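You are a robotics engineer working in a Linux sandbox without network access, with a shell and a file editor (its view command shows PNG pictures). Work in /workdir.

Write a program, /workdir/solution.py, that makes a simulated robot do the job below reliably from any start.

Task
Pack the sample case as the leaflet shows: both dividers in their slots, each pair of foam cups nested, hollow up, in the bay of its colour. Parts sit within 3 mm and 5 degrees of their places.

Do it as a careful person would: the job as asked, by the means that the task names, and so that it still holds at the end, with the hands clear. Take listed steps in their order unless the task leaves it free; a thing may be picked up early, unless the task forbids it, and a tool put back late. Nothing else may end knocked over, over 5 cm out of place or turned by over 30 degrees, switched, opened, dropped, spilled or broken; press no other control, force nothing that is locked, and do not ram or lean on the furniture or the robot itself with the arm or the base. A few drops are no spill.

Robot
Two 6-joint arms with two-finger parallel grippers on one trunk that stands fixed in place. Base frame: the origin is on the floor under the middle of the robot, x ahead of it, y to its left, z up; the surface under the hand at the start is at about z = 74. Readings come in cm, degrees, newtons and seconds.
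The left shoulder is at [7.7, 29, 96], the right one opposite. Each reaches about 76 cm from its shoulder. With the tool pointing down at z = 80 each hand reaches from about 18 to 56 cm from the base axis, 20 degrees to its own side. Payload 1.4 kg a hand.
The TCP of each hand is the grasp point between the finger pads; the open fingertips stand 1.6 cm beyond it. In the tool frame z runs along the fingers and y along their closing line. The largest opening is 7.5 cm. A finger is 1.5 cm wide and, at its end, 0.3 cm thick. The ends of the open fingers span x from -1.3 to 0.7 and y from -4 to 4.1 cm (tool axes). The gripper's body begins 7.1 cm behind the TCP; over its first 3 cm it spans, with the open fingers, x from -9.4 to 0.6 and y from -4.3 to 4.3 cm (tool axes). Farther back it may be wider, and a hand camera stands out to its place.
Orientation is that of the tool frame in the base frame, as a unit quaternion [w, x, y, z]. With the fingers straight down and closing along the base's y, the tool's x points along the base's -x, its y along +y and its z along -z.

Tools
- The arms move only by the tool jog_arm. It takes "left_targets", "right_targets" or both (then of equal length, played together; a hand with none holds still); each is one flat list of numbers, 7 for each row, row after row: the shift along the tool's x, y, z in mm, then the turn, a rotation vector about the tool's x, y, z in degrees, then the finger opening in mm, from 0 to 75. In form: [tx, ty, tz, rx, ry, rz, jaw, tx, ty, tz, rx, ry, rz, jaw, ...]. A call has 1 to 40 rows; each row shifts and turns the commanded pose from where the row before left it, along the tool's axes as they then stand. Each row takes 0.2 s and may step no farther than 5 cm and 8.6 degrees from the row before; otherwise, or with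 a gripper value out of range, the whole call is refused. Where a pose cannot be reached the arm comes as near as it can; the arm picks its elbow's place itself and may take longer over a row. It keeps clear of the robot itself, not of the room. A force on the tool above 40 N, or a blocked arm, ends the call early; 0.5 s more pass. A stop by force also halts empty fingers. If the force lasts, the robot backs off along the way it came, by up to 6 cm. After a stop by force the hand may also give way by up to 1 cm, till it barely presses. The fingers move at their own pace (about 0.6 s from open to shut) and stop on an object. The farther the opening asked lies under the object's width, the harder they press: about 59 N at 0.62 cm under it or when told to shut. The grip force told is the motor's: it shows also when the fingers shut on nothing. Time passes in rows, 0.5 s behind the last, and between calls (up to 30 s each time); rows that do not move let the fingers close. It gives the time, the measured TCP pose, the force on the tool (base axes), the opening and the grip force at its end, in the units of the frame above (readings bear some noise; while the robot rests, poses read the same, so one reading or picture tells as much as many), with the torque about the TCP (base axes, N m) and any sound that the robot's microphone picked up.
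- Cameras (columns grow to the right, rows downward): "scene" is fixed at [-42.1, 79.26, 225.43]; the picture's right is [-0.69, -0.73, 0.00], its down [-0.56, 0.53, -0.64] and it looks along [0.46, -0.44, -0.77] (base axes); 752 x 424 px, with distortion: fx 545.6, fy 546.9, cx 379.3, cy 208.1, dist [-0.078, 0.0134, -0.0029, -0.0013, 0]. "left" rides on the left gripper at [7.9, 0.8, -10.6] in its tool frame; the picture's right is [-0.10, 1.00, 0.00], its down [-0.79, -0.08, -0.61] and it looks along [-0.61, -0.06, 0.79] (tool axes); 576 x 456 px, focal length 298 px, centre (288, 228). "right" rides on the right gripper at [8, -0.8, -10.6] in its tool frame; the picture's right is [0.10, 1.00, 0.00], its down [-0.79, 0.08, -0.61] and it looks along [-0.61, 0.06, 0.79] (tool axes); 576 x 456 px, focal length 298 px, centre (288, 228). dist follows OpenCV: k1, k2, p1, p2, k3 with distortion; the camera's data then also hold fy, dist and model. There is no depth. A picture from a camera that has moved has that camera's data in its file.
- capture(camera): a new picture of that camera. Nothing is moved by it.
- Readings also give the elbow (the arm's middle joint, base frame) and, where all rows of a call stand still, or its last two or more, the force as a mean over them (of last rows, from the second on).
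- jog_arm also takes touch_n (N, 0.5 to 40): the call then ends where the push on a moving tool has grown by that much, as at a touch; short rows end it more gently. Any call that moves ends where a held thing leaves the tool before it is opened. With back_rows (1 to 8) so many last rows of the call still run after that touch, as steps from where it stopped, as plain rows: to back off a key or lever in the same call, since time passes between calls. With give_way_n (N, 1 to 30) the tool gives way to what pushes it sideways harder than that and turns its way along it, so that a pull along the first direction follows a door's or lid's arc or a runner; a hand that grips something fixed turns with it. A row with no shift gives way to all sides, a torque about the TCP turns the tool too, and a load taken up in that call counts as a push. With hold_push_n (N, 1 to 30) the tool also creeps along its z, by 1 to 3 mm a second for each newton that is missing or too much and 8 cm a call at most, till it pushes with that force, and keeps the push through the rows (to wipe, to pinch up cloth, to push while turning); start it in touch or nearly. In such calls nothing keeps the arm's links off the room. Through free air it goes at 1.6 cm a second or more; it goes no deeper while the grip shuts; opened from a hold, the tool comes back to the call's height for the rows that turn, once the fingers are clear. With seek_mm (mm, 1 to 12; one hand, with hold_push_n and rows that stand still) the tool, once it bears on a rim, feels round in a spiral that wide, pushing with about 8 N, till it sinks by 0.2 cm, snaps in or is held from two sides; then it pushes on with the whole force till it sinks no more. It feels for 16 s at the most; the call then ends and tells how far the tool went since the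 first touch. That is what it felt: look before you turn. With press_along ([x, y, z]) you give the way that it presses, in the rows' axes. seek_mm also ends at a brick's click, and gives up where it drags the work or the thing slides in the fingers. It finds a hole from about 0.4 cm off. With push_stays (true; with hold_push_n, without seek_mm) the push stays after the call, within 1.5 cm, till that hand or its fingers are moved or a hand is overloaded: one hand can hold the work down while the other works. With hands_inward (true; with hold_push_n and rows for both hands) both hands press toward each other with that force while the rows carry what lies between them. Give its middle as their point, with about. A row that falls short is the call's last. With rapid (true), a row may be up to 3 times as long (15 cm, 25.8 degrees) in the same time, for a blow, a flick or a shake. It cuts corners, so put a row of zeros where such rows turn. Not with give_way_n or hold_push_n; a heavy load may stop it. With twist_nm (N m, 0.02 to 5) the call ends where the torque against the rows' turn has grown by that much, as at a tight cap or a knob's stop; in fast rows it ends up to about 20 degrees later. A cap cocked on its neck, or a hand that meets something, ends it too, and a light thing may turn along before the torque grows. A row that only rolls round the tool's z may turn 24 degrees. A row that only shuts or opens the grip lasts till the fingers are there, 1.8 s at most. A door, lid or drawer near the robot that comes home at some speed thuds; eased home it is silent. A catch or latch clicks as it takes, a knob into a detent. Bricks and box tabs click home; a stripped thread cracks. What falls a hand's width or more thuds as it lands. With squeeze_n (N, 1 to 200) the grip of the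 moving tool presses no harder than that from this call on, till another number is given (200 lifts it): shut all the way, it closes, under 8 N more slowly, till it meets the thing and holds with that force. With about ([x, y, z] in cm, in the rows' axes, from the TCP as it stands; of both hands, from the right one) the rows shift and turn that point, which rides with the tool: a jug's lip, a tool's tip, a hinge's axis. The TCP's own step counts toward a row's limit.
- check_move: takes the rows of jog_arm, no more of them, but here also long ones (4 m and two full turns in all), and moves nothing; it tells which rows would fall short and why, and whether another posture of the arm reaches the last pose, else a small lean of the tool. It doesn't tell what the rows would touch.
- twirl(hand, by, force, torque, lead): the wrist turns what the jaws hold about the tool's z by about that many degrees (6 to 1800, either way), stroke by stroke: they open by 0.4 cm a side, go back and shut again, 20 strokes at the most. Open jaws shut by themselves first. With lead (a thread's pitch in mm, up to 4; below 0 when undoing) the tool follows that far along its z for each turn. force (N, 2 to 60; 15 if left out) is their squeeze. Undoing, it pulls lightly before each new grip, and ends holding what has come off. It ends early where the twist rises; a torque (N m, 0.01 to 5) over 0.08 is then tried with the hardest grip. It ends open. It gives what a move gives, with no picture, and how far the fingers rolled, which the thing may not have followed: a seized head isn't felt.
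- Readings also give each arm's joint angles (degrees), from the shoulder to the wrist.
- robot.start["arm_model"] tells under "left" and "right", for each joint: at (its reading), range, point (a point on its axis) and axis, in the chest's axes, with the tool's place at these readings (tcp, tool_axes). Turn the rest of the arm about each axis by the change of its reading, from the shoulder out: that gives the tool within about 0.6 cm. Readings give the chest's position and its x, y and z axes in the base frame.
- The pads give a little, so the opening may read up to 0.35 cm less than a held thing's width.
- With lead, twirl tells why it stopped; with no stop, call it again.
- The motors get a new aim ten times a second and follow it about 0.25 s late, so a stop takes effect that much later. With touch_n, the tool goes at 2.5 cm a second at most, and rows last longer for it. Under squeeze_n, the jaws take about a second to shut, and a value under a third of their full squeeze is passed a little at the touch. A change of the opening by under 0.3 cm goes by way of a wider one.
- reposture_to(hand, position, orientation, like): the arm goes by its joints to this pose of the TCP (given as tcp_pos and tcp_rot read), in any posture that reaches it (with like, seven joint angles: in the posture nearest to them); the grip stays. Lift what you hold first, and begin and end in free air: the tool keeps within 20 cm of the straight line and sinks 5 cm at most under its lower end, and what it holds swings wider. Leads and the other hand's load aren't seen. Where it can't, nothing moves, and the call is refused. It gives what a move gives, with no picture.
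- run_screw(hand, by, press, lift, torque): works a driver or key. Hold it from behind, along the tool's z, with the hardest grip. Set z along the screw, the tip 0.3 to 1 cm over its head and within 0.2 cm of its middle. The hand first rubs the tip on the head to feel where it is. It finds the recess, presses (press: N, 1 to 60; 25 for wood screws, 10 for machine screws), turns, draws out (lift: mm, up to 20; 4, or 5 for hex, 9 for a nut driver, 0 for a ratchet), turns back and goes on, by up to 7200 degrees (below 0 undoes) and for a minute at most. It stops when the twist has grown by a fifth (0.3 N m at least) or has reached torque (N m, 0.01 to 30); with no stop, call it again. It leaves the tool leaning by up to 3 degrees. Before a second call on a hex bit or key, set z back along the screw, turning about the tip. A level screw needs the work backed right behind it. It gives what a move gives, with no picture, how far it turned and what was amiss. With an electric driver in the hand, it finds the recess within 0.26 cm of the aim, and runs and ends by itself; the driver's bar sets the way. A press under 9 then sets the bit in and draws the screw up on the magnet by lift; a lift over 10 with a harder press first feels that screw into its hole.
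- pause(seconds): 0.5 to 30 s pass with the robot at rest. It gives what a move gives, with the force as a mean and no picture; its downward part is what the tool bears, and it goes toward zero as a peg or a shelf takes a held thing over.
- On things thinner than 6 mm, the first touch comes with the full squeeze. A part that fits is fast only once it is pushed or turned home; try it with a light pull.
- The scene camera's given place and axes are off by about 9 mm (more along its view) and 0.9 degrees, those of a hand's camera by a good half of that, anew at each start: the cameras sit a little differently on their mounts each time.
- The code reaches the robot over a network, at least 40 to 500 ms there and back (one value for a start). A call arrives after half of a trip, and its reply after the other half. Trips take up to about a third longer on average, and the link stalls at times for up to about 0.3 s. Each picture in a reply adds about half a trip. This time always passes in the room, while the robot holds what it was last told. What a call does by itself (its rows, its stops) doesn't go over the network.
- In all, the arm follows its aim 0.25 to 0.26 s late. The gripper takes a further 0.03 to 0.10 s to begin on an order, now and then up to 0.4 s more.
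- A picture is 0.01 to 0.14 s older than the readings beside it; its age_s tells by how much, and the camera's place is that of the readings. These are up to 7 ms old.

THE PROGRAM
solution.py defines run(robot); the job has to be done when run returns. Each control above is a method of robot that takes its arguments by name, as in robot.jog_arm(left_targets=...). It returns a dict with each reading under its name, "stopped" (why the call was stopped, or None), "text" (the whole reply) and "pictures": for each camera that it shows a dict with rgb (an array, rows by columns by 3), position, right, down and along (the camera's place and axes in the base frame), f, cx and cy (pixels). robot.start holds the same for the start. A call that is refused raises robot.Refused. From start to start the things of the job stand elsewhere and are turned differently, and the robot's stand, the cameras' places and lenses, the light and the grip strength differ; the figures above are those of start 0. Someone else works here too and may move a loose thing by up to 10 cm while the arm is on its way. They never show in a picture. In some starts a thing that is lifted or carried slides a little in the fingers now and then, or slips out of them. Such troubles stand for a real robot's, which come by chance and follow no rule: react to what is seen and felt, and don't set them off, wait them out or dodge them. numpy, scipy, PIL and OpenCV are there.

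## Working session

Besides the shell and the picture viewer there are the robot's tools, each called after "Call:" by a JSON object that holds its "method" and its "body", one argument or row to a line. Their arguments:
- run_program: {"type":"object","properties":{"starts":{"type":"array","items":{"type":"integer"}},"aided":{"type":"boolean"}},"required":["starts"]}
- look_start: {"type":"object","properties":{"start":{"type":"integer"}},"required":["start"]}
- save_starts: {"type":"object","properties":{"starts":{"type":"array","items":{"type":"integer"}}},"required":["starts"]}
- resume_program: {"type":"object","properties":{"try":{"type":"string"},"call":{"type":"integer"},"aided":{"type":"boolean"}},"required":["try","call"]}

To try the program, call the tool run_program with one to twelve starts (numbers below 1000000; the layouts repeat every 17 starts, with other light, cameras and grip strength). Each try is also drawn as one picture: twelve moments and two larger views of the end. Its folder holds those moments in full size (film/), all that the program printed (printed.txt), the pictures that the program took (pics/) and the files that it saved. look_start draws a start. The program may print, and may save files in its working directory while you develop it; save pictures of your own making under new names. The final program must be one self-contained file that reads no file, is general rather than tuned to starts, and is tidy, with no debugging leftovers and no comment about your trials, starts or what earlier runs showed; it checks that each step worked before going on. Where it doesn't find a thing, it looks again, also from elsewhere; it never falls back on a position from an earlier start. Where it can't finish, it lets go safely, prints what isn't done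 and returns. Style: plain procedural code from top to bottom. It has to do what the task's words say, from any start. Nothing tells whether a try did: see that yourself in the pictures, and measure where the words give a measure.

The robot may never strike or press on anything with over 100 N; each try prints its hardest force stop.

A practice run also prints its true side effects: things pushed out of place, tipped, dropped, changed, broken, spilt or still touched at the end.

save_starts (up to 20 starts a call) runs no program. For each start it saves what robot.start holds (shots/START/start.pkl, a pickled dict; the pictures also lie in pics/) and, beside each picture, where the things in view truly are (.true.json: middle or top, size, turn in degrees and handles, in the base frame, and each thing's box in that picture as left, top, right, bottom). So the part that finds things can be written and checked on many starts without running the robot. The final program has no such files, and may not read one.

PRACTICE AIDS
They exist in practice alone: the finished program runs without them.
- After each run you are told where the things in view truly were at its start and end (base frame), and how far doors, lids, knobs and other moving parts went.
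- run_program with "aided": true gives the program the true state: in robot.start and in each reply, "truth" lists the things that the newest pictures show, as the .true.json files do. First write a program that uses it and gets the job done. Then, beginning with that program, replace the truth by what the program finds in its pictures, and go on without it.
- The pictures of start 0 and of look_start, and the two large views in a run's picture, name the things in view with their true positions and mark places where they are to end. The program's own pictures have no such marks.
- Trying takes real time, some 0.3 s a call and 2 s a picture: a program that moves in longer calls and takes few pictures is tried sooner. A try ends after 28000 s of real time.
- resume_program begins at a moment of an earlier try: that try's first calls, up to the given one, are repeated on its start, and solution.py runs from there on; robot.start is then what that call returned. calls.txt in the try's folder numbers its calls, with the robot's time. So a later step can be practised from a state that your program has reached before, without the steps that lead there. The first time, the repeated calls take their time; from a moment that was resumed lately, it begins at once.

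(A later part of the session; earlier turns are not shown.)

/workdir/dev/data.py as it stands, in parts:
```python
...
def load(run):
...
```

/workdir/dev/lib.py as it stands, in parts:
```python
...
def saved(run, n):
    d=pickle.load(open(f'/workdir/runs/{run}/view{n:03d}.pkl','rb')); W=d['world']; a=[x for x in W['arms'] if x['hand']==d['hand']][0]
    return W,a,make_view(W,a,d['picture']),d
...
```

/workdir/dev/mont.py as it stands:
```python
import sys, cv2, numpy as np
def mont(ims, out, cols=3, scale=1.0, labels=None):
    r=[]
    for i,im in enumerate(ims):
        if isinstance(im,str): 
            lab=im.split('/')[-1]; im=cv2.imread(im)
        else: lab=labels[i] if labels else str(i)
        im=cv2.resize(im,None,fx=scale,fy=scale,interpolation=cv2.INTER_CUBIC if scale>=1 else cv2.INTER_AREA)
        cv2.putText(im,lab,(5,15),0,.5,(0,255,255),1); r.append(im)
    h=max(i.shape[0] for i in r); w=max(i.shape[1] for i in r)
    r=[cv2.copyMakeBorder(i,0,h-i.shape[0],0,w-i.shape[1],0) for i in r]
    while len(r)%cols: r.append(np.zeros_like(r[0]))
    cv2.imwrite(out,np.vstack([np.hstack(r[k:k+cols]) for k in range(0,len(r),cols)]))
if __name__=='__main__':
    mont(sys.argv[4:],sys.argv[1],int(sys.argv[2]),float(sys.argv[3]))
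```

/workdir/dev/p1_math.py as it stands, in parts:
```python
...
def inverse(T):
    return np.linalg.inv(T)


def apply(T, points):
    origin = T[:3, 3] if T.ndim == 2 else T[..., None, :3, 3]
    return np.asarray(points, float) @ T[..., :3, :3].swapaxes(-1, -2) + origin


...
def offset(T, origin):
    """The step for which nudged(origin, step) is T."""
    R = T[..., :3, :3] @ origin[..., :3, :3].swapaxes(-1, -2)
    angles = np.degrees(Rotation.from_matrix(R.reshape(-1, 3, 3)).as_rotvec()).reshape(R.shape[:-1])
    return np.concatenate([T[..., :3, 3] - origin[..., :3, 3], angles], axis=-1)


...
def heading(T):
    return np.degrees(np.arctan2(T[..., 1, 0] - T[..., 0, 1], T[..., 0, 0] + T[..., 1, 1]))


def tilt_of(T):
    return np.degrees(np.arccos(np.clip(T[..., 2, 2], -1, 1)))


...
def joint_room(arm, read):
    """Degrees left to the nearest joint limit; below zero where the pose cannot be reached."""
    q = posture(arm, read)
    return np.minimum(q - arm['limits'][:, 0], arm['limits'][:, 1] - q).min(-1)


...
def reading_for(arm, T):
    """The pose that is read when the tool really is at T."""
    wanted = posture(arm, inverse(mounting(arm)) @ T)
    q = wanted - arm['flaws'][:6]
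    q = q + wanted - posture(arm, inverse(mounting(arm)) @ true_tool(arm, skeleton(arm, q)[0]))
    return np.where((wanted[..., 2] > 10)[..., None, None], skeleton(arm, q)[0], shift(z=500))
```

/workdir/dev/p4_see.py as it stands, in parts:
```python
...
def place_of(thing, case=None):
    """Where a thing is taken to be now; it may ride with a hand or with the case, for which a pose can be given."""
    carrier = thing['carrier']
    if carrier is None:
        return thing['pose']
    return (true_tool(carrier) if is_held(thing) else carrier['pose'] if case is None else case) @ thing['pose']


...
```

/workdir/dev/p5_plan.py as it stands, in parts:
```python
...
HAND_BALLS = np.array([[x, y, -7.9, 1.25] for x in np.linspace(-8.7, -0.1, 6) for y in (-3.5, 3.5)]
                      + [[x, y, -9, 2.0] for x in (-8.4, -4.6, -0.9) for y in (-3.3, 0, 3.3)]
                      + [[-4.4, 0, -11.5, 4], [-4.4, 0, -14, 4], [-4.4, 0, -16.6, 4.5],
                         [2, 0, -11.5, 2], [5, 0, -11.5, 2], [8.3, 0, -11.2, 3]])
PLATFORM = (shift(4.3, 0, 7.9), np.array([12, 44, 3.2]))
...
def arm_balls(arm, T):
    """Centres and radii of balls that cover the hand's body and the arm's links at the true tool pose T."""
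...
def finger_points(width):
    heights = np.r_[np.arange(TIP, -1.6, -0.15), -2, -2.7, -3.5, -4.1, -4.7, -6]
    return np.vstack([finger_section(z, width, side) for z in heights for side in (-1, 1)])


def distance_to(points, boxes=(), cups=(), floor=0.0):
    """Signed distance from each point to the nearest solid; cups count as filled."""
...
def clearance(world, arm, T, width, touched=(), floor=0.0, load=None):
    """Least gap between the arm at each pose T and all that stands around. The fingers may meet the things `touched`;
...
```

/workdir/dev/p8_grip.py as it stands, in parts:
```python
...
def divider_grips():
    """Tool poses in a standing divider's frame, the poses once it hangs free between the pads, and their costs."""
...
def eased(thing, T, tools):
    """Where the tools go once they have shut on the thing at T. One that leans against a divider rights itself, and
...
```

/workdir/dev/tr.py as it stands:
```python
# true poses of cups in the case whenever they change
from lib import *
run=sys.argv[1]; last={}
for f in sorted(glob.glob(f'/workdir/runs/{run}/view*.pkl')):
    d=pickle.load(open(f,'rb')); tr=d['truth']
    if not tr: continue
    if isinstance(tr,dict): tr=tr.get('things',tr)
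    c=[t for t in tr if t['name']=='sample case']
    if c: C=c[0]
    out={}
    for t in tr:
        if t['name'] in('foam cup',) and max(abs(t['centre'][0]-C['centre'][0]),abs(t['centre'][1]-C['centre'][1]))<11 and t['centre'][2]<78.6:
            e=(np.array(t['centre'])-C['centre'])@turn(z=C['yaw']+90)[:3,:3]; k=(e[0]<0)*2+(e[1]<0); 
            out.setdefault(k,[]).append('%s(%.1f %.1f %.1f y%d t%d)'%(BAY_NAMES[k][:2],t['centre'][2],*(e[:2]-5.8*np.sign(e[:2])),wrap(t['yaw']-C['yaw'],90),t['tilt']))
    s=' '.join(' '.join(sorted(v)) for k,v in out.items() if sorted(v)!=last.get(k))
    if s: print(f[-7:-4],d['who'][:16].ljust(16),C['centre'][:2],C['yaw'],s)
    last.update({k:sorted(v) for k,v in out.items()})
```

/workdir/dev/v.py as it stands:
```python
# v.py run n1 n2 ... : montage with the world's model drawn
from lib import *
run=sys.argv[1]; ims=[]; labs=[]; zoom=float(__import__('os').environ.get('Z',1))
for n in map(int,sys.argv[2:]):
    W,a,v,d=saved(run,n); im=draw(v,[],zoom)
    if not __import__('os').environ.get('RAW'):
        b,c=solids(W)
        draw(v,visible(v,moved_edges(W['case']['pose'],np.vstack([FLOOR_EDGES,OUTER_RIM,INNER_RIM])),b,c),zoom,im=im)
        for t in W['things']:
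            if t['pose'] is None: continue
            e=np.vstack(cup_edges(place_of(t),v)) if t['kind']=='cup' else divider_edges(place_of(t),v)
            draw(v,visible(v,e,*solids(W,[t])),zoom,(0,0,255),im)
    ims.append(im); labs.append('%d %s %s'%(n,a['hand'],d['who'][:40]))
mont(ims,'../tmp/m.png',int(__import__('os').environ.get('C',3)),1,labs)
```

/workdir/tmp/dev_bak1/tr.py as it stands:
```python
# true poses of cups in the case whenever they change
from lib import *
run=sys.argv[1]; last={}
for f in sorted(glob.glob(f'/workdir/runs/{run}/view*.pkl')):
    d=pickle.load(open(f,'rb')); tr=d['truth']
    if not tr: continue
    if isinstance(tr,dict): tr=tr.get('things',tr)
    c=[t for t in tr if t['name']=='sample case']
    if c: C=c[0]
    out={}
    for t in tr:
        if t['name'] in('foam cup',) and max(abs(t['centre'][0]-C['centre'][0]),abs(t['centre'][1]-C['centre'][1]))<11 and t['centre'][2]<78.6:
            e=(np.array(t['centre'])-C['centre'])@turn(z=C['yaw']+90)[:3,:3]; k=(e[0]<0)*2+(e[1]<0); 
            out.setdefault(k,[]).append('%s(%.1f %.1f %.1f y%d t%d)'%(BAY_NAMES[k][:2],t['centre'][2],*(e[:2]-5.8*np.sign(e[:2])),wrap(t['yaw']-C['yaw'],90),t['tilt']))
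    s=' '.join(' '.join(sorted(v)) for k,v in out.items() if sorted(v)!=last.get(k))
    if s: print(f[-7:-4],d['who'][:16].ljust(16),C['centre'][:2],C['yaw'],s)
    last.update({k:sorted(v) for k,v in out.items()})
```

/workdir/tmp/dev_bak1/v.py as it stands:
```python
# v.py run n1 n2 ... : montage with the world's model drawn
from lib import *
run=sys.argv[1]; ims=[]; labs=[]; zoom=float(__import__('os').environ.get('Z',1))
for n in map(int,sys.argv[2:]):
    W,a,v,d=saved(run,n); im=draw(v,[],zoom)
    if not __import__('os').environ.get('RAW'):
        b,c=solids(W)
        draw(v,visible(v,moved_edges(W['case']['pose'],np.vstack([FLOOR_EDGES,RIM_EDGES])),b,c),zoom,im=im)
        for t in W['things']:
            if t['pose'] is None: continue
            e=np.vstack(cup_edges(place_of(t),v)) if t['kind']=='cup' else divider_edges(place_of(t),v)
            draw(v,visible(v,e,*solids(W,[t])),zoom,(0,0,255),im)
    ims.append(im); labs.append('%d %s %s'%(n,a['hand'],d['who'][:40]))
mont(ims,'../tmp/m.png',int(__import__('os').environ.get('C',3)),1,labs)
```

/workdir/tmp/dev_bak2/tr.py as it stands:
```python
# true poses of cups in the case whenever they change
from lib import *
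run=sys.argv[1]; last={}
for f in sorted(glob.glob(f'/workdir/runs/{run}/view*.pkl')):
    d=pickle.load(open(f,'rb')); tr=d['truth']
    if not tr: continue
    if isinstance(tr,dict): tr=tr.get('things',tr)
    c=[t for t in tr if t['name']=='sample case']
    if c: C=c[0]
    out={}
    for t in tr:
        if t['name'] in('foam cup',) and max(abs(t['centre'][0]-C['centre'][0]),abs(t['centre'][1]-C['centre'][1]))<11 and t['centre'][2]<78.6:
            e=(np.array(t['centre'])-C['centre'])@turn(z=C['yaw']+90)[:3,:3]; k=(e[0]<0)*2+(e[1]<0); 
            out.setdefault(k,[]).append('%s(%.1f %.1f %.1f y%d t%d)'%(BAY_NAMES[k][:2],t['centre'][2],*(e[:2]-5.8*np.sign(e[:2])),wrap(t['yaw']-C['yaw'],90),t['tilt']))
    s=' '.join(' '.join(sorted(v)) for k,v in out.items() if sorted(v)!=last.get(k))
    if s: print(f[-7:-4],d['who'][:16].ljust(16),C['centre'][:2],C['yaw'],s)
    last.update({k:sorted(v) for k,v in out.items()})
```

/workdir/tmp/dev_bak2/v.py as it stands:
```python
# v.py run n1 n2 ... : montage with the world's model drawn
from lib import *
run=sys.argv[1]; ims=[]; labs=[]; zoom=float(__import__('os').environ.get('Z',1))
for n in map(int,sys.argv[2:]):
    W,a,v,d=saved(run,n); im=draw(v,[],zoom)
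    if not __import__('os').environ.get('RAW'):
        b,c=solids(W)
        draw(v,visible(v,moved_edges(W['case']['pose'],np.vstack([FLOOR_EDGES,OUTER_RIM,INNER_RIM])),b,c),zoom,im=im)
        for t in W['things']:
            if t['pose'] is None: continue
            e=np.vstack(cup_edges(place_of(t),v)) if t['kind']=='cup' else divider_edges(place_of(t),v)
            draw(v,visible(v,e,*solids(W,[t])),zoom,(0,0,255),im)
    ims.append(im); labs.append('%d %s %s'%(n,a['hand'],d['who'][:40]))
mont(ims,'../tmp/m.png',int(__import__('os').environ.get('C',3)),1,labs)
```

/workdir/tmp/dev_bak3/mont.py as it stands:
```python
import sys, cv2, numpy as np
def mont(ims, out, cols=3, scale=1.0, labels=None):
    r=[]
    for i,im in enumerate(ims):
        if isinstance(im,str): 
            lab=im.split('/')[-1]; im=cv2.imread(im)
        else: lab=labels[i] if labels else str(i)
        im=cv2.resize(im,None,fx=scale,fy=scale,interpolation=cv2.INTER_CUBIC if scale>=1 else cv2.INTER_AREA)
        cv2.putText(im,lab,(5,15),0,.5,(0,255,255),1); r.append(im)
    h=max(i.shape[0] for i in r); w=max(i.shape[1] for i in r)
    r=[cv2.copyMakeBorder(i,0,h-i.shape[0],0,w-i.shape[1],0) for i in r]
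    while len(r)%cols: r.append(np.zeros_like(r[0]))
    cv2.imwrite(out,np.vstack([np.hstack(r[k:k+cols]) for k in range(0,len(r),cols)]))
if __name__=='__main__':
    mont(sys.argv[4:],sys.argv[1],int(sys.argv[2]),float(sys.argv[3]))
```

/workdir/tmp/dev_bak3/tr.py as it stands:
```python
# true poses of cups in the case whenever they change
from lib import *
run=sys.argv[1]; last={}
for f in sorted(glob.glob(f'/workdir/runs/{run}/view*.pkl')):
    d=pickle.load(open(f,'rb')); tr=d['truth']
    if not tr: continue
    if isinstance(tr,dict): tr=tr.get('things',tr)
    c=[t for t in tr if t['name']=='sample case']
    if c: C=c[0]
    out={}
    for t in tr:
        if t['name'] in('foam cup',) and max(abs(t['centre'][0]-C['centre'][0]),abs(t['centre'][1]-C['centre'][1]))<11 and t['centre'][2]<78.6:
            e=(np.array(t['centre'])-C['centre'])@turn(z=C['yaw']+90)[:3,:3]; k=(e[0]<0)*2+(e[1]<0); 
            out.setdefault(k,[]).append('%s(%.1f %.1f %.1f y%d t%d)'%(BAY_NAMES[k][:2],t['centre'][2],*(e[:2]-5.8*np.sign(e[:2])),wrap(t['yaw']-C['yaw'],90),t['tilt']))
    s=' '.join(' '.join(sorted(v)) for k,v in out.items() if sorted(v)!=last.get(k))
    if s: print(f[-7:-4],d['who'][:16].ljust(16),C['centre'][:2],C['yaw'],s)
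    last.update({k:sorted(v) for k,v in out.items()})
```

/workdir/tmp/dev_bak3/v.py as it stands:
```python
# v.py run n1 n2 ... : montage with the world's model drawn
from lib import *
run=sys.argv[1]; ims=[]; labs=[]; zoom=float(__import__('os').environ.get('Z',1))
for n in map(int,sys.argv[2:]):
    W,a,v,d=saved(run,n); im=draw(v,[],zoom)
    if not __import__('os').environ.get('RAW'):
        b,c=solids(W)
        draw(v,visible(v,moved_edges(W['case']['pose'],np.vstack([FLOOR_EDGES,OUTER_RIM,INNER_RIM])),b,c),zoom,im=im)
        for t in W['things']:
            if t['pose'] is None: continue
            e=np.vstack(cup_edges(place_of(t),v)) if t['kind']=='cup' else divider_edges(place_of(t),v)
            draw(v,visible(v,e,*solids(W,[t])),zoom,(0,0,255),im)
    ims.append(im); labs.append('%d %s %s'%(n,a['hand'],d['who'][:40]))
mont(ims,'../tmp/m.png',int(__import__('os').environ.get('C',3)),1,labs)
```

```bash
cd /workdir/runs; grep -n "view 107\]" -A8 018_start12/log.txt | cut -c1-200; grep -n "view 155\]" -A8 018_start12/log.txt | cut -c1-200;  grep -n "view 99\]" -A8 018_start18/log.txt | cut -c1-200; head -c 600 018_start15/calls.txt; grep -n capture 018_start15/calls.txt | sed -n 112,113p
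```

```text
342:[view 107] left sight_work<steer<set_down
343-   case [ 0.13  0.13  0.05 -0.12 -0.06  0.2 ] 135 0.87 0.81 1
344-   held pink [ 0.05  0.01  0.03  0.11 -0.34  0.34] 91 0.9 True 1 width 0.31
345-   at 0.8 miss 0.17 [-0.09 -0.09 -0.01 -0.19 -0.23 -0.45] tool [ 0.02  0.05  0.03 -0.22 -0.18  0.22]
346-[view 108] left sight_work<steer<set_down
347-   case [-0.01 -0.02  0.01  0.    0.01 -0.  ] 139 0.85 0.81 1
348-   held pink [-0.05 -0.01 -0.01 -0.25  0.24 -0.18] 94 0.93 True 1 width 0.31
349-   at 0.8 miss 0.17 [-0.1   0.11 -0.08  0.45 -0.12  0.42] tool [-0.09  0.09 -0.08  0.28 -0.05  0.08]
350-   release [ 0.02 -0.01  0.05  0.07  0.05 -0.19] lift 0.43 gap 0.44 az [-0.86 -0.51]
503:[view 155] right sight_work<steer<set_down
504-   case [-0.06  0.06  0.02  0.04  0.01  0.08] 206 0.82 0.69 5
505-   held white [ 0.06  0.01 -0.03  0.1  -0.    0.01] 89 0.98 True 1 width 0.18
506-   at 0.8 miss 0.14 [ 0.13 -0.06  0.03 -0.01 -0.11  0.05] tool [ 0.11  0.04  0.07  0.11 -0.04  0.16]
507-   release [-0.02 -0.03 -0.03 -0.09  0.05 -0.17] lift 0.35 gap 0.61 az [ 0.65 -0.76]
508-[view 156] right set_down<deliver<next_step
509-   case [ 0.17 -0.07  0.19  0.5  -0.25 -0.41] 210 0.75 0.68 5
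510-INSPECT white cup 1 False [0.35 0.41 0.42] [ 0.15 -0.37 -0.06 -0.02  0.84  0.27] 99 0.99
511-[view 157] right look_at<inspect_closely<next_step
309:[view 99] right sight_work<steer<set_down
310-   case [-0.02  0.01 -0.02 -0.08  0.05  0.13] 188 0.94 0.91 1
311-   held black [ 0.01  0.02 -0.02  0.07 -0.    0.04] 95 0.94 True 1 width 0.27
312-   at 0.8 miss 0.13 [ 0.   -0.1   0.01 -0.02  0.03 -0.31] tool [-0.03 -0.03  0.01 -0.16  0.11 -0.14]
313-   release [-0.01  0.02  0.02 -0.18 -0.07  0.17] lift 0.2 gap 0.18 az [-0.77 -0.64]
314-[view 100] right set_down<deliver<next_step
315-   case [ 0.04 -0.04  0.02  0.01  0.02 -0.08] 182 0.94 0.89 1
316-INSPECT black cup 1 False [0.31 0.36 0.35] [-0.21 -0.29 -0.12  0.25  0.16 -1.89] 107 0.93
317-[view 101] right look_at<inspect_closely<next_step
1 0.2 s check_move
2 4.2 s jog_arm
3 4.5 s check_move
4 7.1 s jog_arm
5 7.4 s capture
6 12.5 s check_move
7 14.4 s jog_arm
8 14.7 s capture
9 15.4 s check_move
10 19.6 s jog_arm
11 19.9 s capture
12 20.6 s check_move
13 27.1 s jog_arm
14 27.4 s capture
15 28.2 s check_move
16 33.4 s jog_arm
17 33.6 s capture
18 34.3 s check_move
19 39.2 s jog_arm
20 39.5 s capture
21 40.1 s check_move
22 45.7 s jog_arm
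23 46.0 s check_move
24 50.6 s jog_arm
25 50.9 s capture
26 54.6 s check_move
27 56.6 s jog_arm
28 56.9 s capture
29 57.6 s check_move
30 61.8 s jog_arm
31 62.0 s capture
32 62.8 s check_move
33460:460 657.2 s capture
467:467 665.6 s capture
```

```bash
cd /workdir/dev; grep -n "TROUBLE" -B6 ../runs/018_start31/log.txt | head -12 | cut -c1-150; cat > t49.py <<'EOF'
from lib import *
W,a,v,d=saved(sys.argv[1],int(sys.argv[2]))
th=W['things'][1]; T=place_of(th); arm=W['arms'][0]
print(T[:3,3],heading(T),tilt_of(T), apply(W['platform']@PLATFORM[0],PLATFORM[1]), heading(W['platform']), W['case']['pose'][:3,3])
grips,holds,base=divider_grips()
lean=np.degrees(np.arcsin(grips[:,2,1])); u=inverse(holds)[:,0,3]
sel=np.flatnonzero((np.abs(u+3.3)<.01)&(np.abs(holds[:,2,0])<.01)&((T@grips)[:,0,2]<0.01)&((T@grips)[:,1,0]>0))
def parts(tool,width):
    balls,radii=arm_balls(arm,tool); P=[(W['platform']@PLATFORM[0],PLATFORM[1])]; read=reading_for(arm,tool)
    return np.array([distance_to(apply(tool,finger_points(width)),P,floor=-50).min(), (distance_to(balls,P,floor=-50)-radii).min(),
      distance_to(apply(read, finger_points(width)[::5]), [PLATFORM], floor=-50).min()+.3, (distance_to(apply(read, HAND_BALLS[:, :3]), [PLATFORM], floor=-50) - HAND_BALLS[:, 3]).min(), joint_room(arm,read), clearance(W,arm,tool,width,[th])])
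for k in sel:
    tool=T@grips[k]; print(round(lean[k]),parts(tool,1.5),parts(eased(th,T,tool),.5))
print(offset(reading_for(arm,tool),tool))
EOF
python3 t49.py 018_start31 45; python3 t49.py 018_start22 39; grep -n "move yellow" -A22 ../runs/018_start22/log.txt | cut -c1-170
```

```text
116-   case [-0.04 -0.07 -0.06 -0.28 -0.08 -0.03] 371 0.89 0.79 1
117-   held blue [ 0.06 -0.04 -0.02  0.06  0.02  0.13] 107 0.94 True 1 width 0.28
118-   at 0 miss 0.12 [-0.06 -0.03  0.13  0.   -0.08 -0.14] tool [-0.03 -0.01  0.09  0.04 -0.07  0.05]
119-[view 39] left look_at<inspect_closely<next_step
120-   case [-0.   -0.03  0.06 -0.12  0.01  0.05] 523 0.99 0.97 1
121-INSPECT blue divider 0 True [0.06 0.12] [-0.06  0.04 -0.   -0.53 -0.04  0.33] 82 0.92
122:TROUBLE there is no grip for a yellow divider
--
124-   case [ 0.19 -0.04 -0.05 -0.   -0.29 -0.07] 616 0.98 0.95 1
125-INSPECT blue divider 0 True [0.1  0.05] [-0.14 -0.03  0.01  0.61  2.55 -0.25] 76 0.85
126-   noticed white 0.4 [ 22.09 -32.62  -0.23] 0.0
127-   noticed beige 0.13 [25.13 25.66 -0.15] 0.01
[17.59  5.6   2.29] 90.37220345503037 0.008754486527105514 [17.65 43.55 11.27] -1.5243126155234439 [36.23  5.6  -0.02]
0 [-2.18 -0.33 -1.57 -0.14 43.78 -2.18] [-1.68 -0.33 -1.07 -0.14 43.78 -1.68]
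0 [-2.18 -0.33 -1.57 -0.14 43.78 -2.18] [-1.68 -0.33 -1.07 -0.14 43.78 -1.68]
-8 [-1.39  0.29 -0.91  0.42 47.58 -1.39] [-0.39  0.29  0.1   0.42 48.2  -0.39]
-14 [-0.76  0.64 -0.42  0.73 49.84 -0.76] [-0.39  0.46  0.1   0.58 48.32 -0.39]
-17 [-0.44  0.78 -0.2   0.84 47.62 -0.44] [-0.39  0.54  0.1   0.67 48.37 -0.39]
-20 [-0.15  0.96  0.02  0.95 45.3  -0.15] [-0.19  0.69  0.27  0.81 49.47 -0.19]
-23 [-0.12  1.12  0.14  1.06 43.06 -0.12] [ 0.12  0.78  0.51  0.87 49.72  0.12]
-26 [-0.09  1.35  0.16  1.24 40.72 -0.09] [ 0.43  0.88  0.72  0.92 47.66  0.43]
-32 [-0.04  1.94  0.16  1.75 35.72 -0.04] [ 0.81  1.29  0.98  1.21 43.25  0.81]
[-0.54 -0.88 -0.24 -2.83 -0.58 -1.78]
[37.53  5.57 11.94] 179.61802056584432 0.6478594082145652 [17.4  44.17 11.33] 0.6012325187133056 [37.58  5.54  0.03]
-8 [15.84 12.95 16.43 13.97 27.97  8.05] [15.85 12.95 16.44 13.97 28.19  8.11]
-14 [15.85 12.89 16.39 13.91 32.84  8.12] [15.86 13.09 16.46 14.11 27.85  8.27]
-17 [15.85 12.82 16.38 13.84 35.21  8.16] [15.87 13.17 16.47 14.18 27.68  8.35]
-20 [15.86 12.73 16.37 13.74 37.56  8.2 ] [15.88 13.18 16.45 14.19 29.23  8.41]
-23 [15.85 12.53 16.36 13.56 40.06  8.17] [15.87 13.08 16.43 14.09 31.76  8.39]
-26 [15.85 12.32 16.36 13.35 42.56  8.14] [15.87 12.95 16.41 13.96 34.26  8.38]
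-32 [15.85 11.81 16.37 12.87 47.57  8.09] [15.87 12.6  16.39 13.63 39.17  8.35]
[-1.13  0.48 -0.45  2.84  4.45  1.86]
106:move yellow divider left 7.71
107-[view 36] left sight_resting<pick_up<take
108-   resting yellow [-0.22  0.06 -0.04  0.07  0.11  0.11] 82 0.95 True
109-[view 37] left sight_resting<pick_up<take
110-   resting yellow [ 0.02  0.03 -0.02 -0.01  0.03  0.02] 70 0.96 True
111-   at grip [ 0.28 -0.12 -0.17  0.42 -0.93 -0.2 ] 0.44
112-   eased [-0.04 -0.08 -0.   -0.35  0.25  0.13] 0.25
113-[view 38] left pick_up<take<next_step
114-   held yellow [ 0.19  0.03 -0.   -0.    0.02  0.21] 40 0.8 True 1 width 0.27
115-   deliver [inf  0.]
116-[view 39] left sight_work<set_down<deliver
117-   case [-0.06  0.1  -0.06  0.23  0.08 -0.05] 552 0.9 0.8 1
118-   held yellow [ 0.04 -0.06 -0.    0.02  0.02  0.01] 44 0.79 True 1 width 0.27
119-[view 40] left sight_work<set_down<deliver
120-   case [-0.   -0.    0.01 -0.03 -0.   -0.01] 546 0.89 0.8 1
121-[view 41] right sight_work<set_down<deliver
122-   case [-0.11 -0.06  0.05 -0.09  0.18  0.12] 602 0.91 0.81 1
123-   held yellow [-0.06  0.02 -0.19 -0.09  4.37 -0.24] 151 0.9 True 1 width 0.27
124-[view 42] left sight_work<steer<set_down
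125-   case [-0.05 -0.07 -0.01  0.01  0.03 -0.09] 507 0.91 0.81 1
126-[view 43] right sight_work<steer<set_down
127-   case [-0.05 -0.01  0.06 -0.07  0.15  0.21] 403 0.97 0.92 1
128-   held yellow [-0.01 -0.01  0.01 -0.11 -0.06  0.07] 152 0.89 True 1 width 0.27
```

```bash
cd /workdir/runs; for s in 23 28; do grep -n "does not go into" -B34 -A30 018_start$s/log.txt | grep -v "view \|case \[" | cut -c1-190; echo; done
```

```text
118-   held yellow [-0.   -0.14  0.   -0.   -0.01 -0.6 ] 24 1.0 True 1 width 0.27
119-   deliver [0.12  inf]
122-   held yellow [-0.   -0.1   0.   -0.   -0.01 -0.24] 15 0.62 False 1 width 0.27
127-   held yellow [0.19 0.13 0.16 0.73 0.5  0.11] 136 0.94 True 2 width 0.27
132-   held yellow [ 0.08  0.   -0.07 -0.52 -0.03 -0.09] 123 0.86 True 1 width 0.27
133-   at 4.85 miss 0.12 [-0.06 -0.06  0.04  0.55 -0.14 -0.06] tool [ 0.   -0.03  0.    0.05 -0.14 -0.05]
138-   held yellow [-0.01  0.03  0.03  0.25  0.05 -0.02] 126 0.88 True 1 width 0.27
139-   at 4.85 miss 0.17 [ 0.02 -0.11 -0.13 -0.17  0.1  -0.15] tool [-0.03 -0.01 -0.06  0.09 -0.03 -0.06]
144-   held yellow [ 0.01 -0.02  0.03  0.15 -0.09 -0.07] 124 0.86 True 1 width 0.27
145-   at 4.85 miss 0.07 [ 0.04 -0.02 -0.05  0.   -0.21 -0.06] tool [ 0.03  0.03 -0.04  0.17 -0.13 -0.03]
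150-   held yellow [-0.04 -0.02  0.    0.06 -2.44 -0.16] 118 0.85 True 1 width 0.27
151-   at 3.8 miss 0.53 [ 0.19  0.06  0.19 -0.17 -2.74  0.17] tool [ 0.05  0.06 -0.03 -0.11 -0.21  0.05]
152:TROUBLE the yellow divider does not go into its slots
155-INSPECT blue divider 0 True [0.04 0.05] [-0.02 -0.03 -0.    0.17 -0.2   0.05] 89 0.97
156-   noticed beige 0.33 [ 42.91 -19.62   0.  ] 0.02
157-   noticed black 0.33 [43.68 26.67 -0.18] 0.01
158-   deliver [0.28  inf]
161-   held yellow [ 0.    0.05  0.    0.   -0.    0.02] 24 1.0 True 1 width 0.27
166-   held yellow [-0.02 -0.   -0.    0.34 -0.21  0.14] 117 0.84 True 1 width 0.27
171-   held yellow [ 0.03 -0.03 -0.04 -0.36  0.23  0.07] 122 0.85 True 1 width 0.27
172-   at 4.85 miss 0.12 [-0.08  0.   -0.08  0.34  0.27  0.  ] tool [-0.    0.01 -0.06  0.    0.01  0.1 ]
177-   held yellow [-0.02  0.04  0.03 -0.11 -0.04 -0.08] 127 0.88 True 1 width 0.27
178-   at 4.85 miss 0.15 [ 0.15  0.01  0.03 -0.13 -0.05  0.04] tool [ 0.06 -0.01  0.   -0.35  0.05  0.02]

119-   held yellow [ 0.05 -0.13  0.   -0.   -0.01 -0.29] 20 1.0 True 1 width 0.28
120-   deliver [ 0. inf]
123-   held yellow [ 0.01  0.11  0.    0.   -0.01 -0.2 ] 20 1.0 True 1 width 0.28
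128-   held yellow [-0.11 -0.02  0.14  0.64  0.51 -0.06] 118 0.86 True 1 width 0.28
133-   held yellow [ 0.    0.   -0.04 -0.27 -0.13 -0.02] 116 0.83 True 1 width 0.28
134-   at 4.85 miss 0.19 [-0.09 -0.1  -0.08  0.08  0.03 -0.28] tool [-0.07 -0.   -0.01 -0.08  0.11 -0.22]
139-   held yellow [ 0.01  0.03  0.03  0.06  0.06 -0.03] 121 0.87 True 1 width 0.28
140-   at 4.85 miss 0.13 [ 0.11 -0.02  0.07 -0.07  0.12 -0.05] tool [ 0.03  0.04  0.01 -0.06  0.15  0.05]
145-   held yellow [ 0.02 -0.01 -0.01  0.03  0.01 -0.09] 116 0.83 True 1 width 0.28
146-   at 4.85 miss 0.08 [-0.01 -0.07 -0.04  0.02 -0.03 -0.03] tool [ 0.01  0.03  0.04  0.15 -0.11 -0.03]
151-   held yellow [-0.06  0.   -0.03 -0.69 -1.96  0.03] 117 0.85 True 1 width 0.26
152-   at 3.8 miss 0.64 [ 0.27  0.1   0.24  0.64 -2.87  0.32] tool [ 0.13  0.03 -0.07 -0.02 -0.72  0.2 ]
153:TROUBLE the yellow divider does not go into its slots
156-INSPECT blue divider 0 True [0.09 0.09] [-0.02  0.   -0.01 -1.02 -0.46 -0.29] 76 0.96
157-   noticed black 0.44 [ 40.49 -30.2   -0.4 ] 0.01
158-   noticed white 0.29 [ 34.97 -44.41  -0.17] 0.01
159-   deliver [ 0. inf]
162-   held yellow [ 0.01  0.02  0.    0.   -0.    0.12] 20 1.0 True 1 width 0.28
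167-   held yellow [-0.03 -0.02  0.05  0.8  -0.1   0.07] 124 0.89 True 1 width 0.28
172-   held yellow [ 0.06  0.04  0.01 -0.19  0.03 -0.07] 112 0.8 True 2 width 0.28
173-   at 4.85 miss 0.22 [ 0.09  0.15  0.01  0.13 -0.27  0.17] tool [ 0.14  0.1   0.05  0.03 -0.32  0.07]
178-   held yellow [-0.03 -0.02 -0.03  0.01  0.06 -0.02] 117 0.84 True 1 width 0.28
179-   at 4.85 miss 0.33 [-0.26 -0.03 -0.19 -0.03  0.51  0.03] tool [-0.19 -0.15 -0.16 -0.05  0.42 -0.2 ]
```

```bash
cd /workdir/runs; sed -n '317,400p' 018_start18/log.txt | grep -v "case \[" | cut -c1-170; cd ../dev; python3 tr.py 018_start18 | tail -12
```

```text
[view 101] right look_at<inspect_closely<next_step
INSPECT black cup 1 False [0.27 0.38 0.51] [-0.22 -0.23 -0.17  2.82  0.41 -2.04] 128 0.96
move black cup left 0.24
[view 102] left sight_resting<pick_up<take
   resting black [-0.19 -0.16 -0.04 -2.51 -0.14  0.03] 114 0.96 True
[view 103] left sight_resting<pick_up<take
   resting black [ 0.03  0.02  0.04 -0.02 -0.02  0.12] 109 0.96 True
   at grip [ 0.09 -0.03  0.02 -0.06 -0.1   0.02] 0.25
[view 104] left pick_up<take<next_step
   held black [-0.02 -0.04 -0.13 -3.65 -2.29  6.22] 101 0.84 True 1 width 0.25
   deliver [ 0. inf inf inf inf inf inf  0. inf inf inf inf inf inf inf inf]
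[view 105] left sight_work<set_down<deliver
   held black [ 0.1   0.09  0.01  0.41 -0.16 -0.03] 111 0.92 True 1 width 0.25
[view 106] left sight_work<steer<set_down
   held black [-0.   -0.04  0.    0.01 -0.03  0.07] 110 0.92 True 1 width 0.25
   at 5.45 miss 0.13 [-0.09 -0.03 -0.11 -0.22  0.02  0.09] tool [-0.06  0.01 -0.08 -0.22  0.02  0.17]
[view 107] left sight_work<steer<set_down
   held black [-0.04  0.    0.01  0.06  0.14 -0.04] 112 0.93 True 1 width 0.25
   at 0.8 miss 0.07 [-0.01  0.06  0.02  0.12  0.23  0.22] tool [-0.01  0.06  0.04  0.1   0.12  0.12]
   release [-0.07  0.04 -0.1   0.04  0.26 -0.27] lift 0.11 gap 1.96 az [-0.8 -0.6]
[view 108] right look_at<inspect_closely<next_step
INSPECT unseen black cup 60 0.44 0.26 [ 1.64 -0.01 -0.  ]
[view 109] right look_at<inspect_closely<next_step
INSPECT unseen black cup 81 0.62 0.26 [ 1.63 -0.01 -0.  ]
[view 110] right look_at<inspect_closely<next_step
INSPECT unseen black cup 47 0.33 0.25 [ 1.69 -0.02 -0.  ]
move black cup left 1.57
[view 111] left sight_resting<pick_up<take
   resting black [ 0.16  0.41  0.2  -0.74  2.5   3.52] 13 0.1 False
TROUBLE the black cup is not where it was
[view 112] right look_at<find_case<review
INSPECT blue divider 0 True [0.05 0.03] [ 0.04  0.01 -0.01 -0.01 -0.08  0.04] 67 0.93
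INSPECT yellow divider 0 True [0.03 0.03] [-0.03 -0.    0.08 -0.13  0.12  0.09] 90 1.0
INSPECT pink cup 0 True [0.11] [ 0.08  0.05 -0.01 -0.18  0.23  0.47] 134 0.96
INSPECT beige cup 0 True [0.1] [ 0.1   0.   -0.07 -0.07 -0.04 -1.83] 100 1.0
INSPECT white cup 0 True [0.15] [ 0.04  0.11 -0.07 -0.7   0.02  0.  ] 133 0.99
   noticed pink 0.18 [ 47.94 -46.93  -0.2 ] 0.0
   noticed black 5 [46.56 -4.03  0.52] 0.02
[view 113] right look_at<inspect_closely<next_step
INSPECT black cup 0 False [0.86] [-0.46 -0.68 -0.04  0.94  0.02 -8.37] 119 0.93
move black cup left 2.21
[view 114] left sight_resting<pick_up<take
   resting black [-0.19 -0.17 -0.09 -0.79  0.06 -0.21] 100 0.89 True
[view 115] left sight_resting<pick_up<take
   resting black [-0.07 -0.07  0.03 -0.05 -0.02 -0.09] 81 0.89 True
   at grip [-0.08  0.06 -0.19  0.35  0.48 -0.04] 0.23
[view 116] left pick_up<take<next_step
   held black [-0.07 -0.   -0.02  2.76  0.08 -3.67] 112 0.88 True 1 width 0.23
   deliver [inf  0.  0. inf inf inf inf inf inf inf inf inf inf inf inf inf]
[view 117] left sight_work<set_down<deliver
   held black [-0.02  0.    0.02  0.17 -0.03  0.09] 114 0.9 True 1 width 0.23
[view 118] left sight_work<steer<set_down
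   held black [ 0.02 -0.   -0.02 -0.01  0.03 -0.  ] 114 0.9 True 1 width 0.23
   at 5.45 miss 0.13 [-0.12 -0.04  0.04 -0.22  0.29 -0.03] tool [-0.07 -0.03  0.01 -0.23  0.25 -0.02]
[view 119] left sight_work<steer<set_down
   held black [-0.    0.03  0.02  1.31 -0.01 -0.11] 103 0.8 True 3 width 0.23
   at 0.8 miss 0.2 [ 0.03 -0.06  0.17 -1.63 -0.31 -0.4 ] tool [ 0.04  0.04  0.06 -0.32 -0.24 -0.27]
   release [-0.02  0.01 -0.09  0.22 -0.19 -0.  ] lift 0.11 gap 2.91 az [-0.11  0.99]
move black cup left 1.57
[view 120] left sight_resting<pick_up<take
   resting black [ 0.18  0.19  0.08 -1.37 -1.39 -3.17] 34 0.21 False
TROUBLE the black cup is not where it was
[view 121] right look_at<find_case<review
INSPECT blue divider 0 True [0.08 0.06] [ 0.07  0.03  0.01 -0.29 -0.23  0.07] 64 0.93
INSPECT yellow divider 0 True [0.03 0.06] [ 0.02 -0.03  0.12 -0.1  -0.17  0.01] 88 1.0
INSPECT pink cup 0 True [0.13] [ 0.1   0.05  0.02 -0.67  0.11  0.41] 135 0.97
INSPECT beige cup 0 True [0.12] [ 0.12  0.02 -0.14 -0.42 -0.08 -1.87] 96 1.0
INSPECT white cup 0 True [0.18] [ 0.04  0.11 -0.03 -1.29 -0.08 -0.01] 134 1.0
   noticed pink 0.07 [ 47.93 -46.96  -0.18] 0.01
[view 122] left look_at<survey<next_step
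   noticed beige 0.18 [30.33 10.83 -0.03] 0.01
   noticed black 5 [45.99 18.68  0.34] 22.1
move black cup right 3.04
[view 123] right sight_resting<pick_up<take
   resting black [-0.12 -0.08  0.13  1.77  0.71 -1.79] 72 0.46 False
TROUBLE the black cup is not where it was
[view 124] right look_at<find_case<review
068 sight_work<steer [41.0, -9.5] -90.0 bl(77.9 0.1 0.0 y0 t2)
069 set_down<deliver [41.0, -9.5] -90.0 bl(77.0 -0.1 -0.2 y0 t0)
075 sight_work<steer [41.0, -9.5] -90.0 pi(78.0 -0.0 -0.1 y0 t2)
076 set_down<deliver [41.0, -9.5] -90.0 pi(77.0 0.1 0.1 y0 t0)
082 sight_work<steer [41.0, -9.5] -90.0 be(78.0 0.0 0.1 y0 t2)
083 set_down<deliver [41.0, -9.5] -90.0 be(77.0 0.1 0.0 y-2 t0)
089 sight_work<steer [41.0, -9.5] -90.0 wh(78.1 0.1 -0.1 y0 t2)
090 sight_work<steer [41.0, -9.5] -90.0 wh(77.9 0.0 0.1 y0 t2)
091 set_down<deliver [41.0, -9.5] -90.0 wh(77.0 0.0 0.2 y0 t0)
100 set_down<deliver [41.0, -9.5] -90.0 bl(77.0 -0.2 -0.3 y-2 t0) bl(77.6 -0.2 -0.3 y-2 t0)
104 pick_up<take<nex [41.0, -9.5] -90.0 bl(77.0 -0.5 -0.7 y-8 t0)
```

```bash
cd /workdir/dev; python3 v.py 018_start18 108 111 116 119 120 123; python3 - <<'EOF'
import pickle
for n in (104,107,108,111,116,119,120,123):
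    d=pickle.load(open(f'/workdir/runs/018_start18/view{n:03d}.pkl','rb'))
    print(n,[(t['centre'],t['tilt']) for t in d['truth'] if t['name']=='foam cup' and t['centre'][1]>-6])
EOF
```

```text
104 [([46.3, -4.4, 77.0], 0), ([46.1, -4.2, 83.4], 3), ([35.3, -3.7, 77.0], 0), ([30.0, 10.5, 76.6], 0)]
107 [([46.3, -4.4, 77.0], 0), ([47.2, 12.5, 77.6], 2), ([35.3, -3.7, 77.0], 0), ([30.0, 10.5, 76.6], 0)]
108 [([46.3, -4.4, 77.0], 0), ([47.1, 12.6, 76.6], 0), ([35.3, -3.7, 77.0], 0), ([30.0, 10.5, 76.6], 0)]
111 [([46.3, -4.4, 77.0], 0), ([45.7, 18.5, 76.6], 0), ([35.3, -3.7, 77.0], 0), ([30.0, 10.5, 76.6], 0)]
116 [([46.3, -4.2, 83.4], 4), ([45.7, 18.5, 76.6], 0), ([35.3, -3.7, 77.0], 0), ([30.0, 10.5, 76.6], 0)]
119 [([47.2, 12.4, 77.9], 0), ([45.9, 17.2, 77.4], 37), ([35.3, -3.7, 77.0], 0), ([30.0, 10.5, 76.6], 0)]
120 [([47.5, 10.7, 77.5], 39), ([45.8, 17.7, 77.0], 23), ([35.3, -3.7, 77.0], 0), ([30.0, 10.5, 76.6], 0)]
123 [([47.5, 10.7, 77.5], 39), ([45.8, 17.7, 77.0], 23), ([35.3, -3.7, 77.0], 0), ([30.0, 10.5, 76.6], 0)]
```

View /workdir/tmp/m.png

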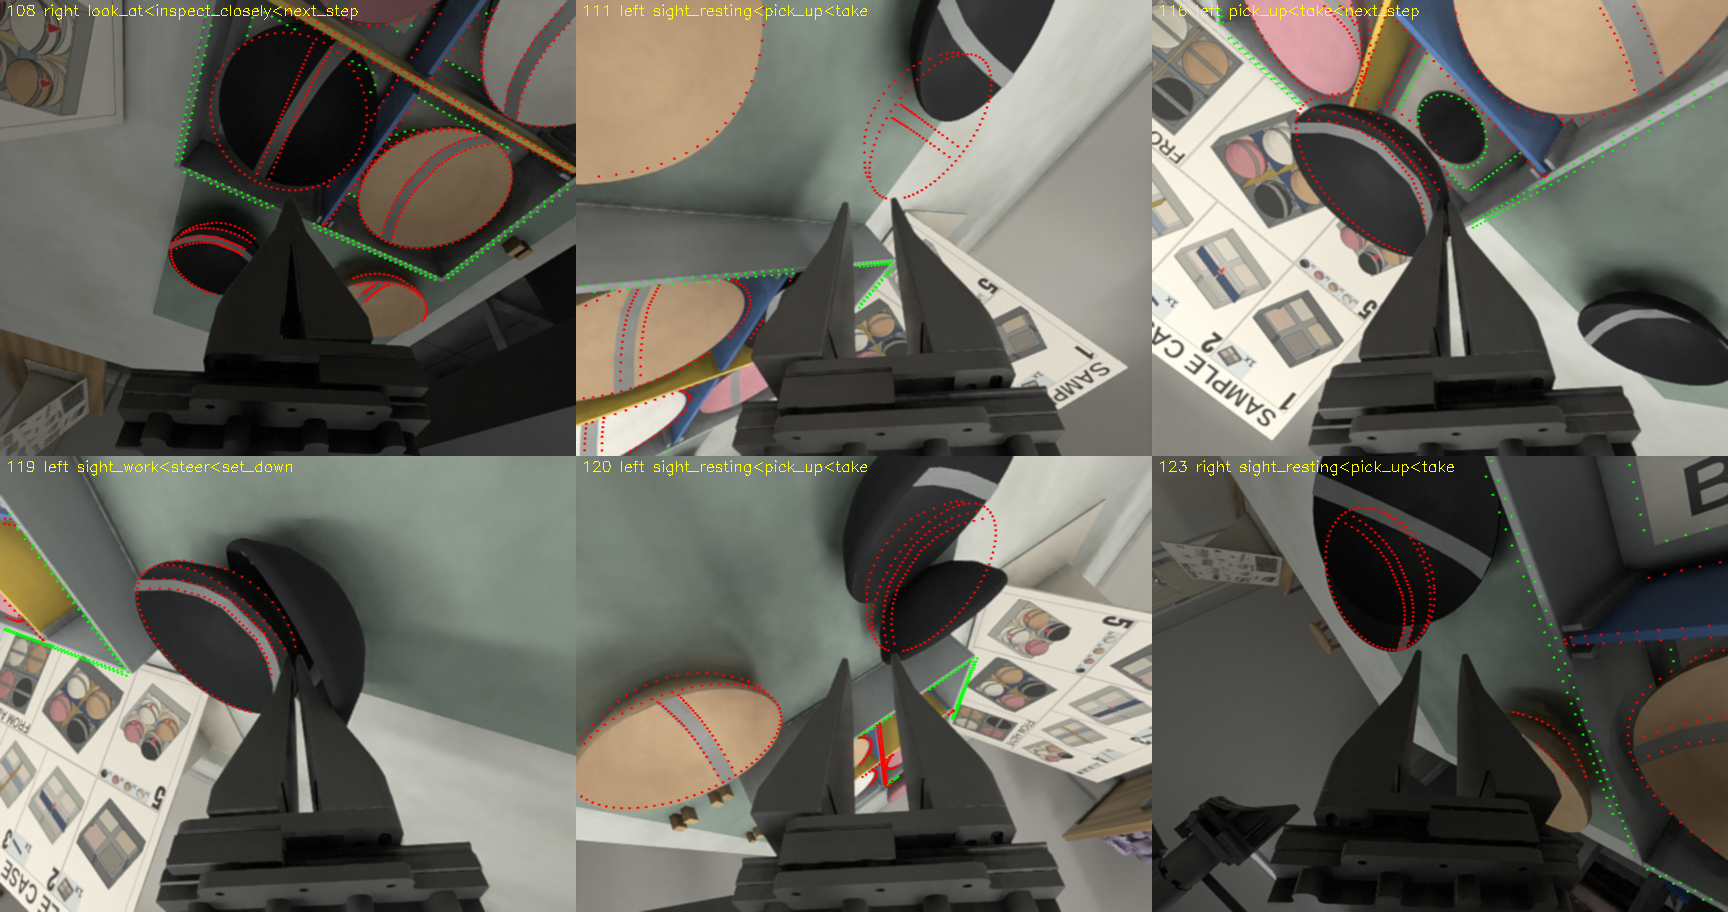

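```bash
cd /workdir/runs; grep -n "TROUBLE the fingers did not shut on the white" -B8 018_start13/log.txt | cut -c1-160; grep -n "left the tool\|not in the fingers" -B12 018_start13/log.txt | grep -v "case \[" | cut -c1-170 | head -70; grep "   held.*True" 018_start13/log.txt | awk '{gsub(/[\[\]]/," "); if ($3*$3+$4*$4+$5*$5>0.06 || $6*$6+$7*$7+$8*$8>36) print NR,$0}' | cut -c1-130
```

```text
253-   case [ 0.2  -0.16  0.02  0.04 -0.02 -0.14] 221 0.84 0.81 1
254-INSPECT beige cup 0 True [0.1] [-0.09 -0.01 -0.01  0.23 -0.08 -0.81] 98 0.91
255-move white cup left 1.39
256-[view 82] left sight_resting<pick_up<take
257-   resting white [-0.1  -0.04  0.19  0.62 -0.26  0.14] 118 0.87 True
258-[view 83] left sight_resting<pick_up<take
259-   resting white [-0.04  0.04  0.04  0.01  0.03  0.02] 108 0.84 True
260-   at grip [-0.19  0.01 -0.06  0.11  0.19 -0.18] 0.07
261:TROUBLE the fingers did not shut on the white cup as they should
293-[view 91] left set_down<deliver<next_step
295-INSPECT white cup 0 True [0.05] [ 0.04 -0.03 -0.02  0.1   0.05  0.3 ] 118 0.91
296-move black cup left 0.25
297-[view 92] left sight_resting<pick_up<take
298-   resting black [-0.13  0.02 -0.06  0.22  0.12 -0.44] 141 0.9 True
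299-[view 93] left sight_resting<pick_up<take
300-   resting black [ 0.   -0.01  0.06  0.07 -0.02  0.05] 130 0.87 True
301-   at grip [ 0.08  0.02  0.11  0.06 -0.09  0.11] 0.17
302-[view 94] left pick_up<take<next_step
303-   held black [ 0.09 -0.02  0.07  3.41  0.4  -3.12] 121 0.92 True 1 width 0.2
304-   deliver [ 0. inf]
305:TROUBLE the left arm did not get where it was sent (stopped in row 8 (left hand): the held thing left the tool; the commanded pose is now the measured one)
--
647-   resting black [ 0.03 -0.1   0.14  5.85 -1.46  0.12] 132 0.89 True
648-[view 197] left sight_resting<pick_up<take
649-   resting black [-0.08 -0.21 -0.    0.2  -0.09 -0.17] 124 0.89 True
650-   at grip [-0.05 -0.02 -0.12  0.26  0.16  0.11] 0.37
651-[view 198] left pick_up<take<next_step
652-   held black [-0.02 -0.12  0.01  2.17  2.28 -2.71] 111 0.87 True 1 width 0.37
653-   deliver [ inf 0.   0.   0.22  inf  inf  inf  inf  inf  inf 0.02  inf  inf  inf  inf  inf]
654-[view 199] left sight_work<set_down<deliver
655-   held black [ 0.    0.04  0.01  0.07 -0.05 -0.41] 117 0.92 True 1 width 0.37
656-[view 200] left sight_work<steer<set_down
657-   held black [ 0.05 -0.   -0.01  0.02  0.12  0.11] 116 0.91 True 1 width 0.37
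658-   at 5.45 miss 0.15 [-0.12 -0.02  0.14 -0.19  0.53  0.03] tool [-0.03 -0.    0.13 -0.16  0.46  0.18]
659:TROUBLE the arm was stopped (stopped in row 6 (left hand): the held thing left the tool; the commanded pose is now the measured one)
--
693-INSPECT unseen black cup 32 0.23 0.0 [1.99 0.02 0.01]
694-[view 209] left look_at<inspect_closely<next_step
696-INSPECT black cup 0 False [0.68] [ 0.4   0.17  0.78  2.46 -4.95 -0.58] 125 0.93
697-move black cup left 1.18
698-[view 210] left sight_resting<pick_up<take
699-   resting black [-0.02 -0.03  0.16  0.48  0.36 -0.02] 123 0.89 True
700-[view 211] left sight_resting<pick_up<take
701-   resting black [-0.12 -0.21 -0.07  0.03  0.03 -0.21] 119 0.89 True
702-   at grip [-0.01  0.03  0.03  0.01  0.17  0.11] 0.21
703-[view 212] left pick_up<take<next_step
704:TROUBLE the black cup is not in the fingers
--
709-[view 215] right look_at<find_case<review
711-INSPECT blue divider 0 True [0.02 0.03] [ 0.01  0.02  0.02  0.02 -0.31 -0.11] 56 0.97
712-INSPECT yellow divider 0 True [0.03 0.02] [ 0.02  0.03  0.02  0.15 -0.07  0.03] 46 1.0
713-INSPECT pink cup 0 True [0.14] [-0.04  0.14  0.02  0.22 -0.2   0.35] 142 0.9
714-INSPECT beige cup 0 True [0.15] [-0.11 -0.04  0.01  0.13 -0.73 -0.91] 46 0.9
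715-INSPECT white cup 0 True [0.01] [ 0.01  0.01 -0.02  0.24 -0.06  0.35] 111 1.0
716-   noticed black 5 [54.81 12.35  1.05] 32.83
717-[view 216] left look_at<inspect_closely<next_step
719-INSPECT unseen black cup 100 0.65 0.23 [1.8  0.02 0.02]
720:TROUBLE the left arm did not get where it was sent (stopped in row 9 (left hand): the held thing left the tool; the commanded pose is now the measured one)
43    held black   0.03 -0.11  0.01  0.91  1.27 -5.88  103 0.92 True 1 width 0.32
51    held black   0.11 -0.09  0.02  1.29  3.46 -7.66  100 0.81 True 1 width 0.32
61    held black   0.16 -0.06  0.4  10.41  0.15 -6.73  105 0.82 True 1 width 0.24
72    held black   0.3   0.06  0.02 -0.09  0.85 -5.58  107 0.88 True 1 width 0.28
108    held black   0.06  0.04 -0.01 -3.84  1.44  5.37  105 0.81 True 2 width 0.21
118    held black   0.22 -0.03 -0.2   2.39  3.83 -7.84  85 0.91 True 1 width 0.26
128    held black   0.1  -0.05 -0.17  2.83 -0.46 -7.23  88 0.87 True 1 width 0.24
```

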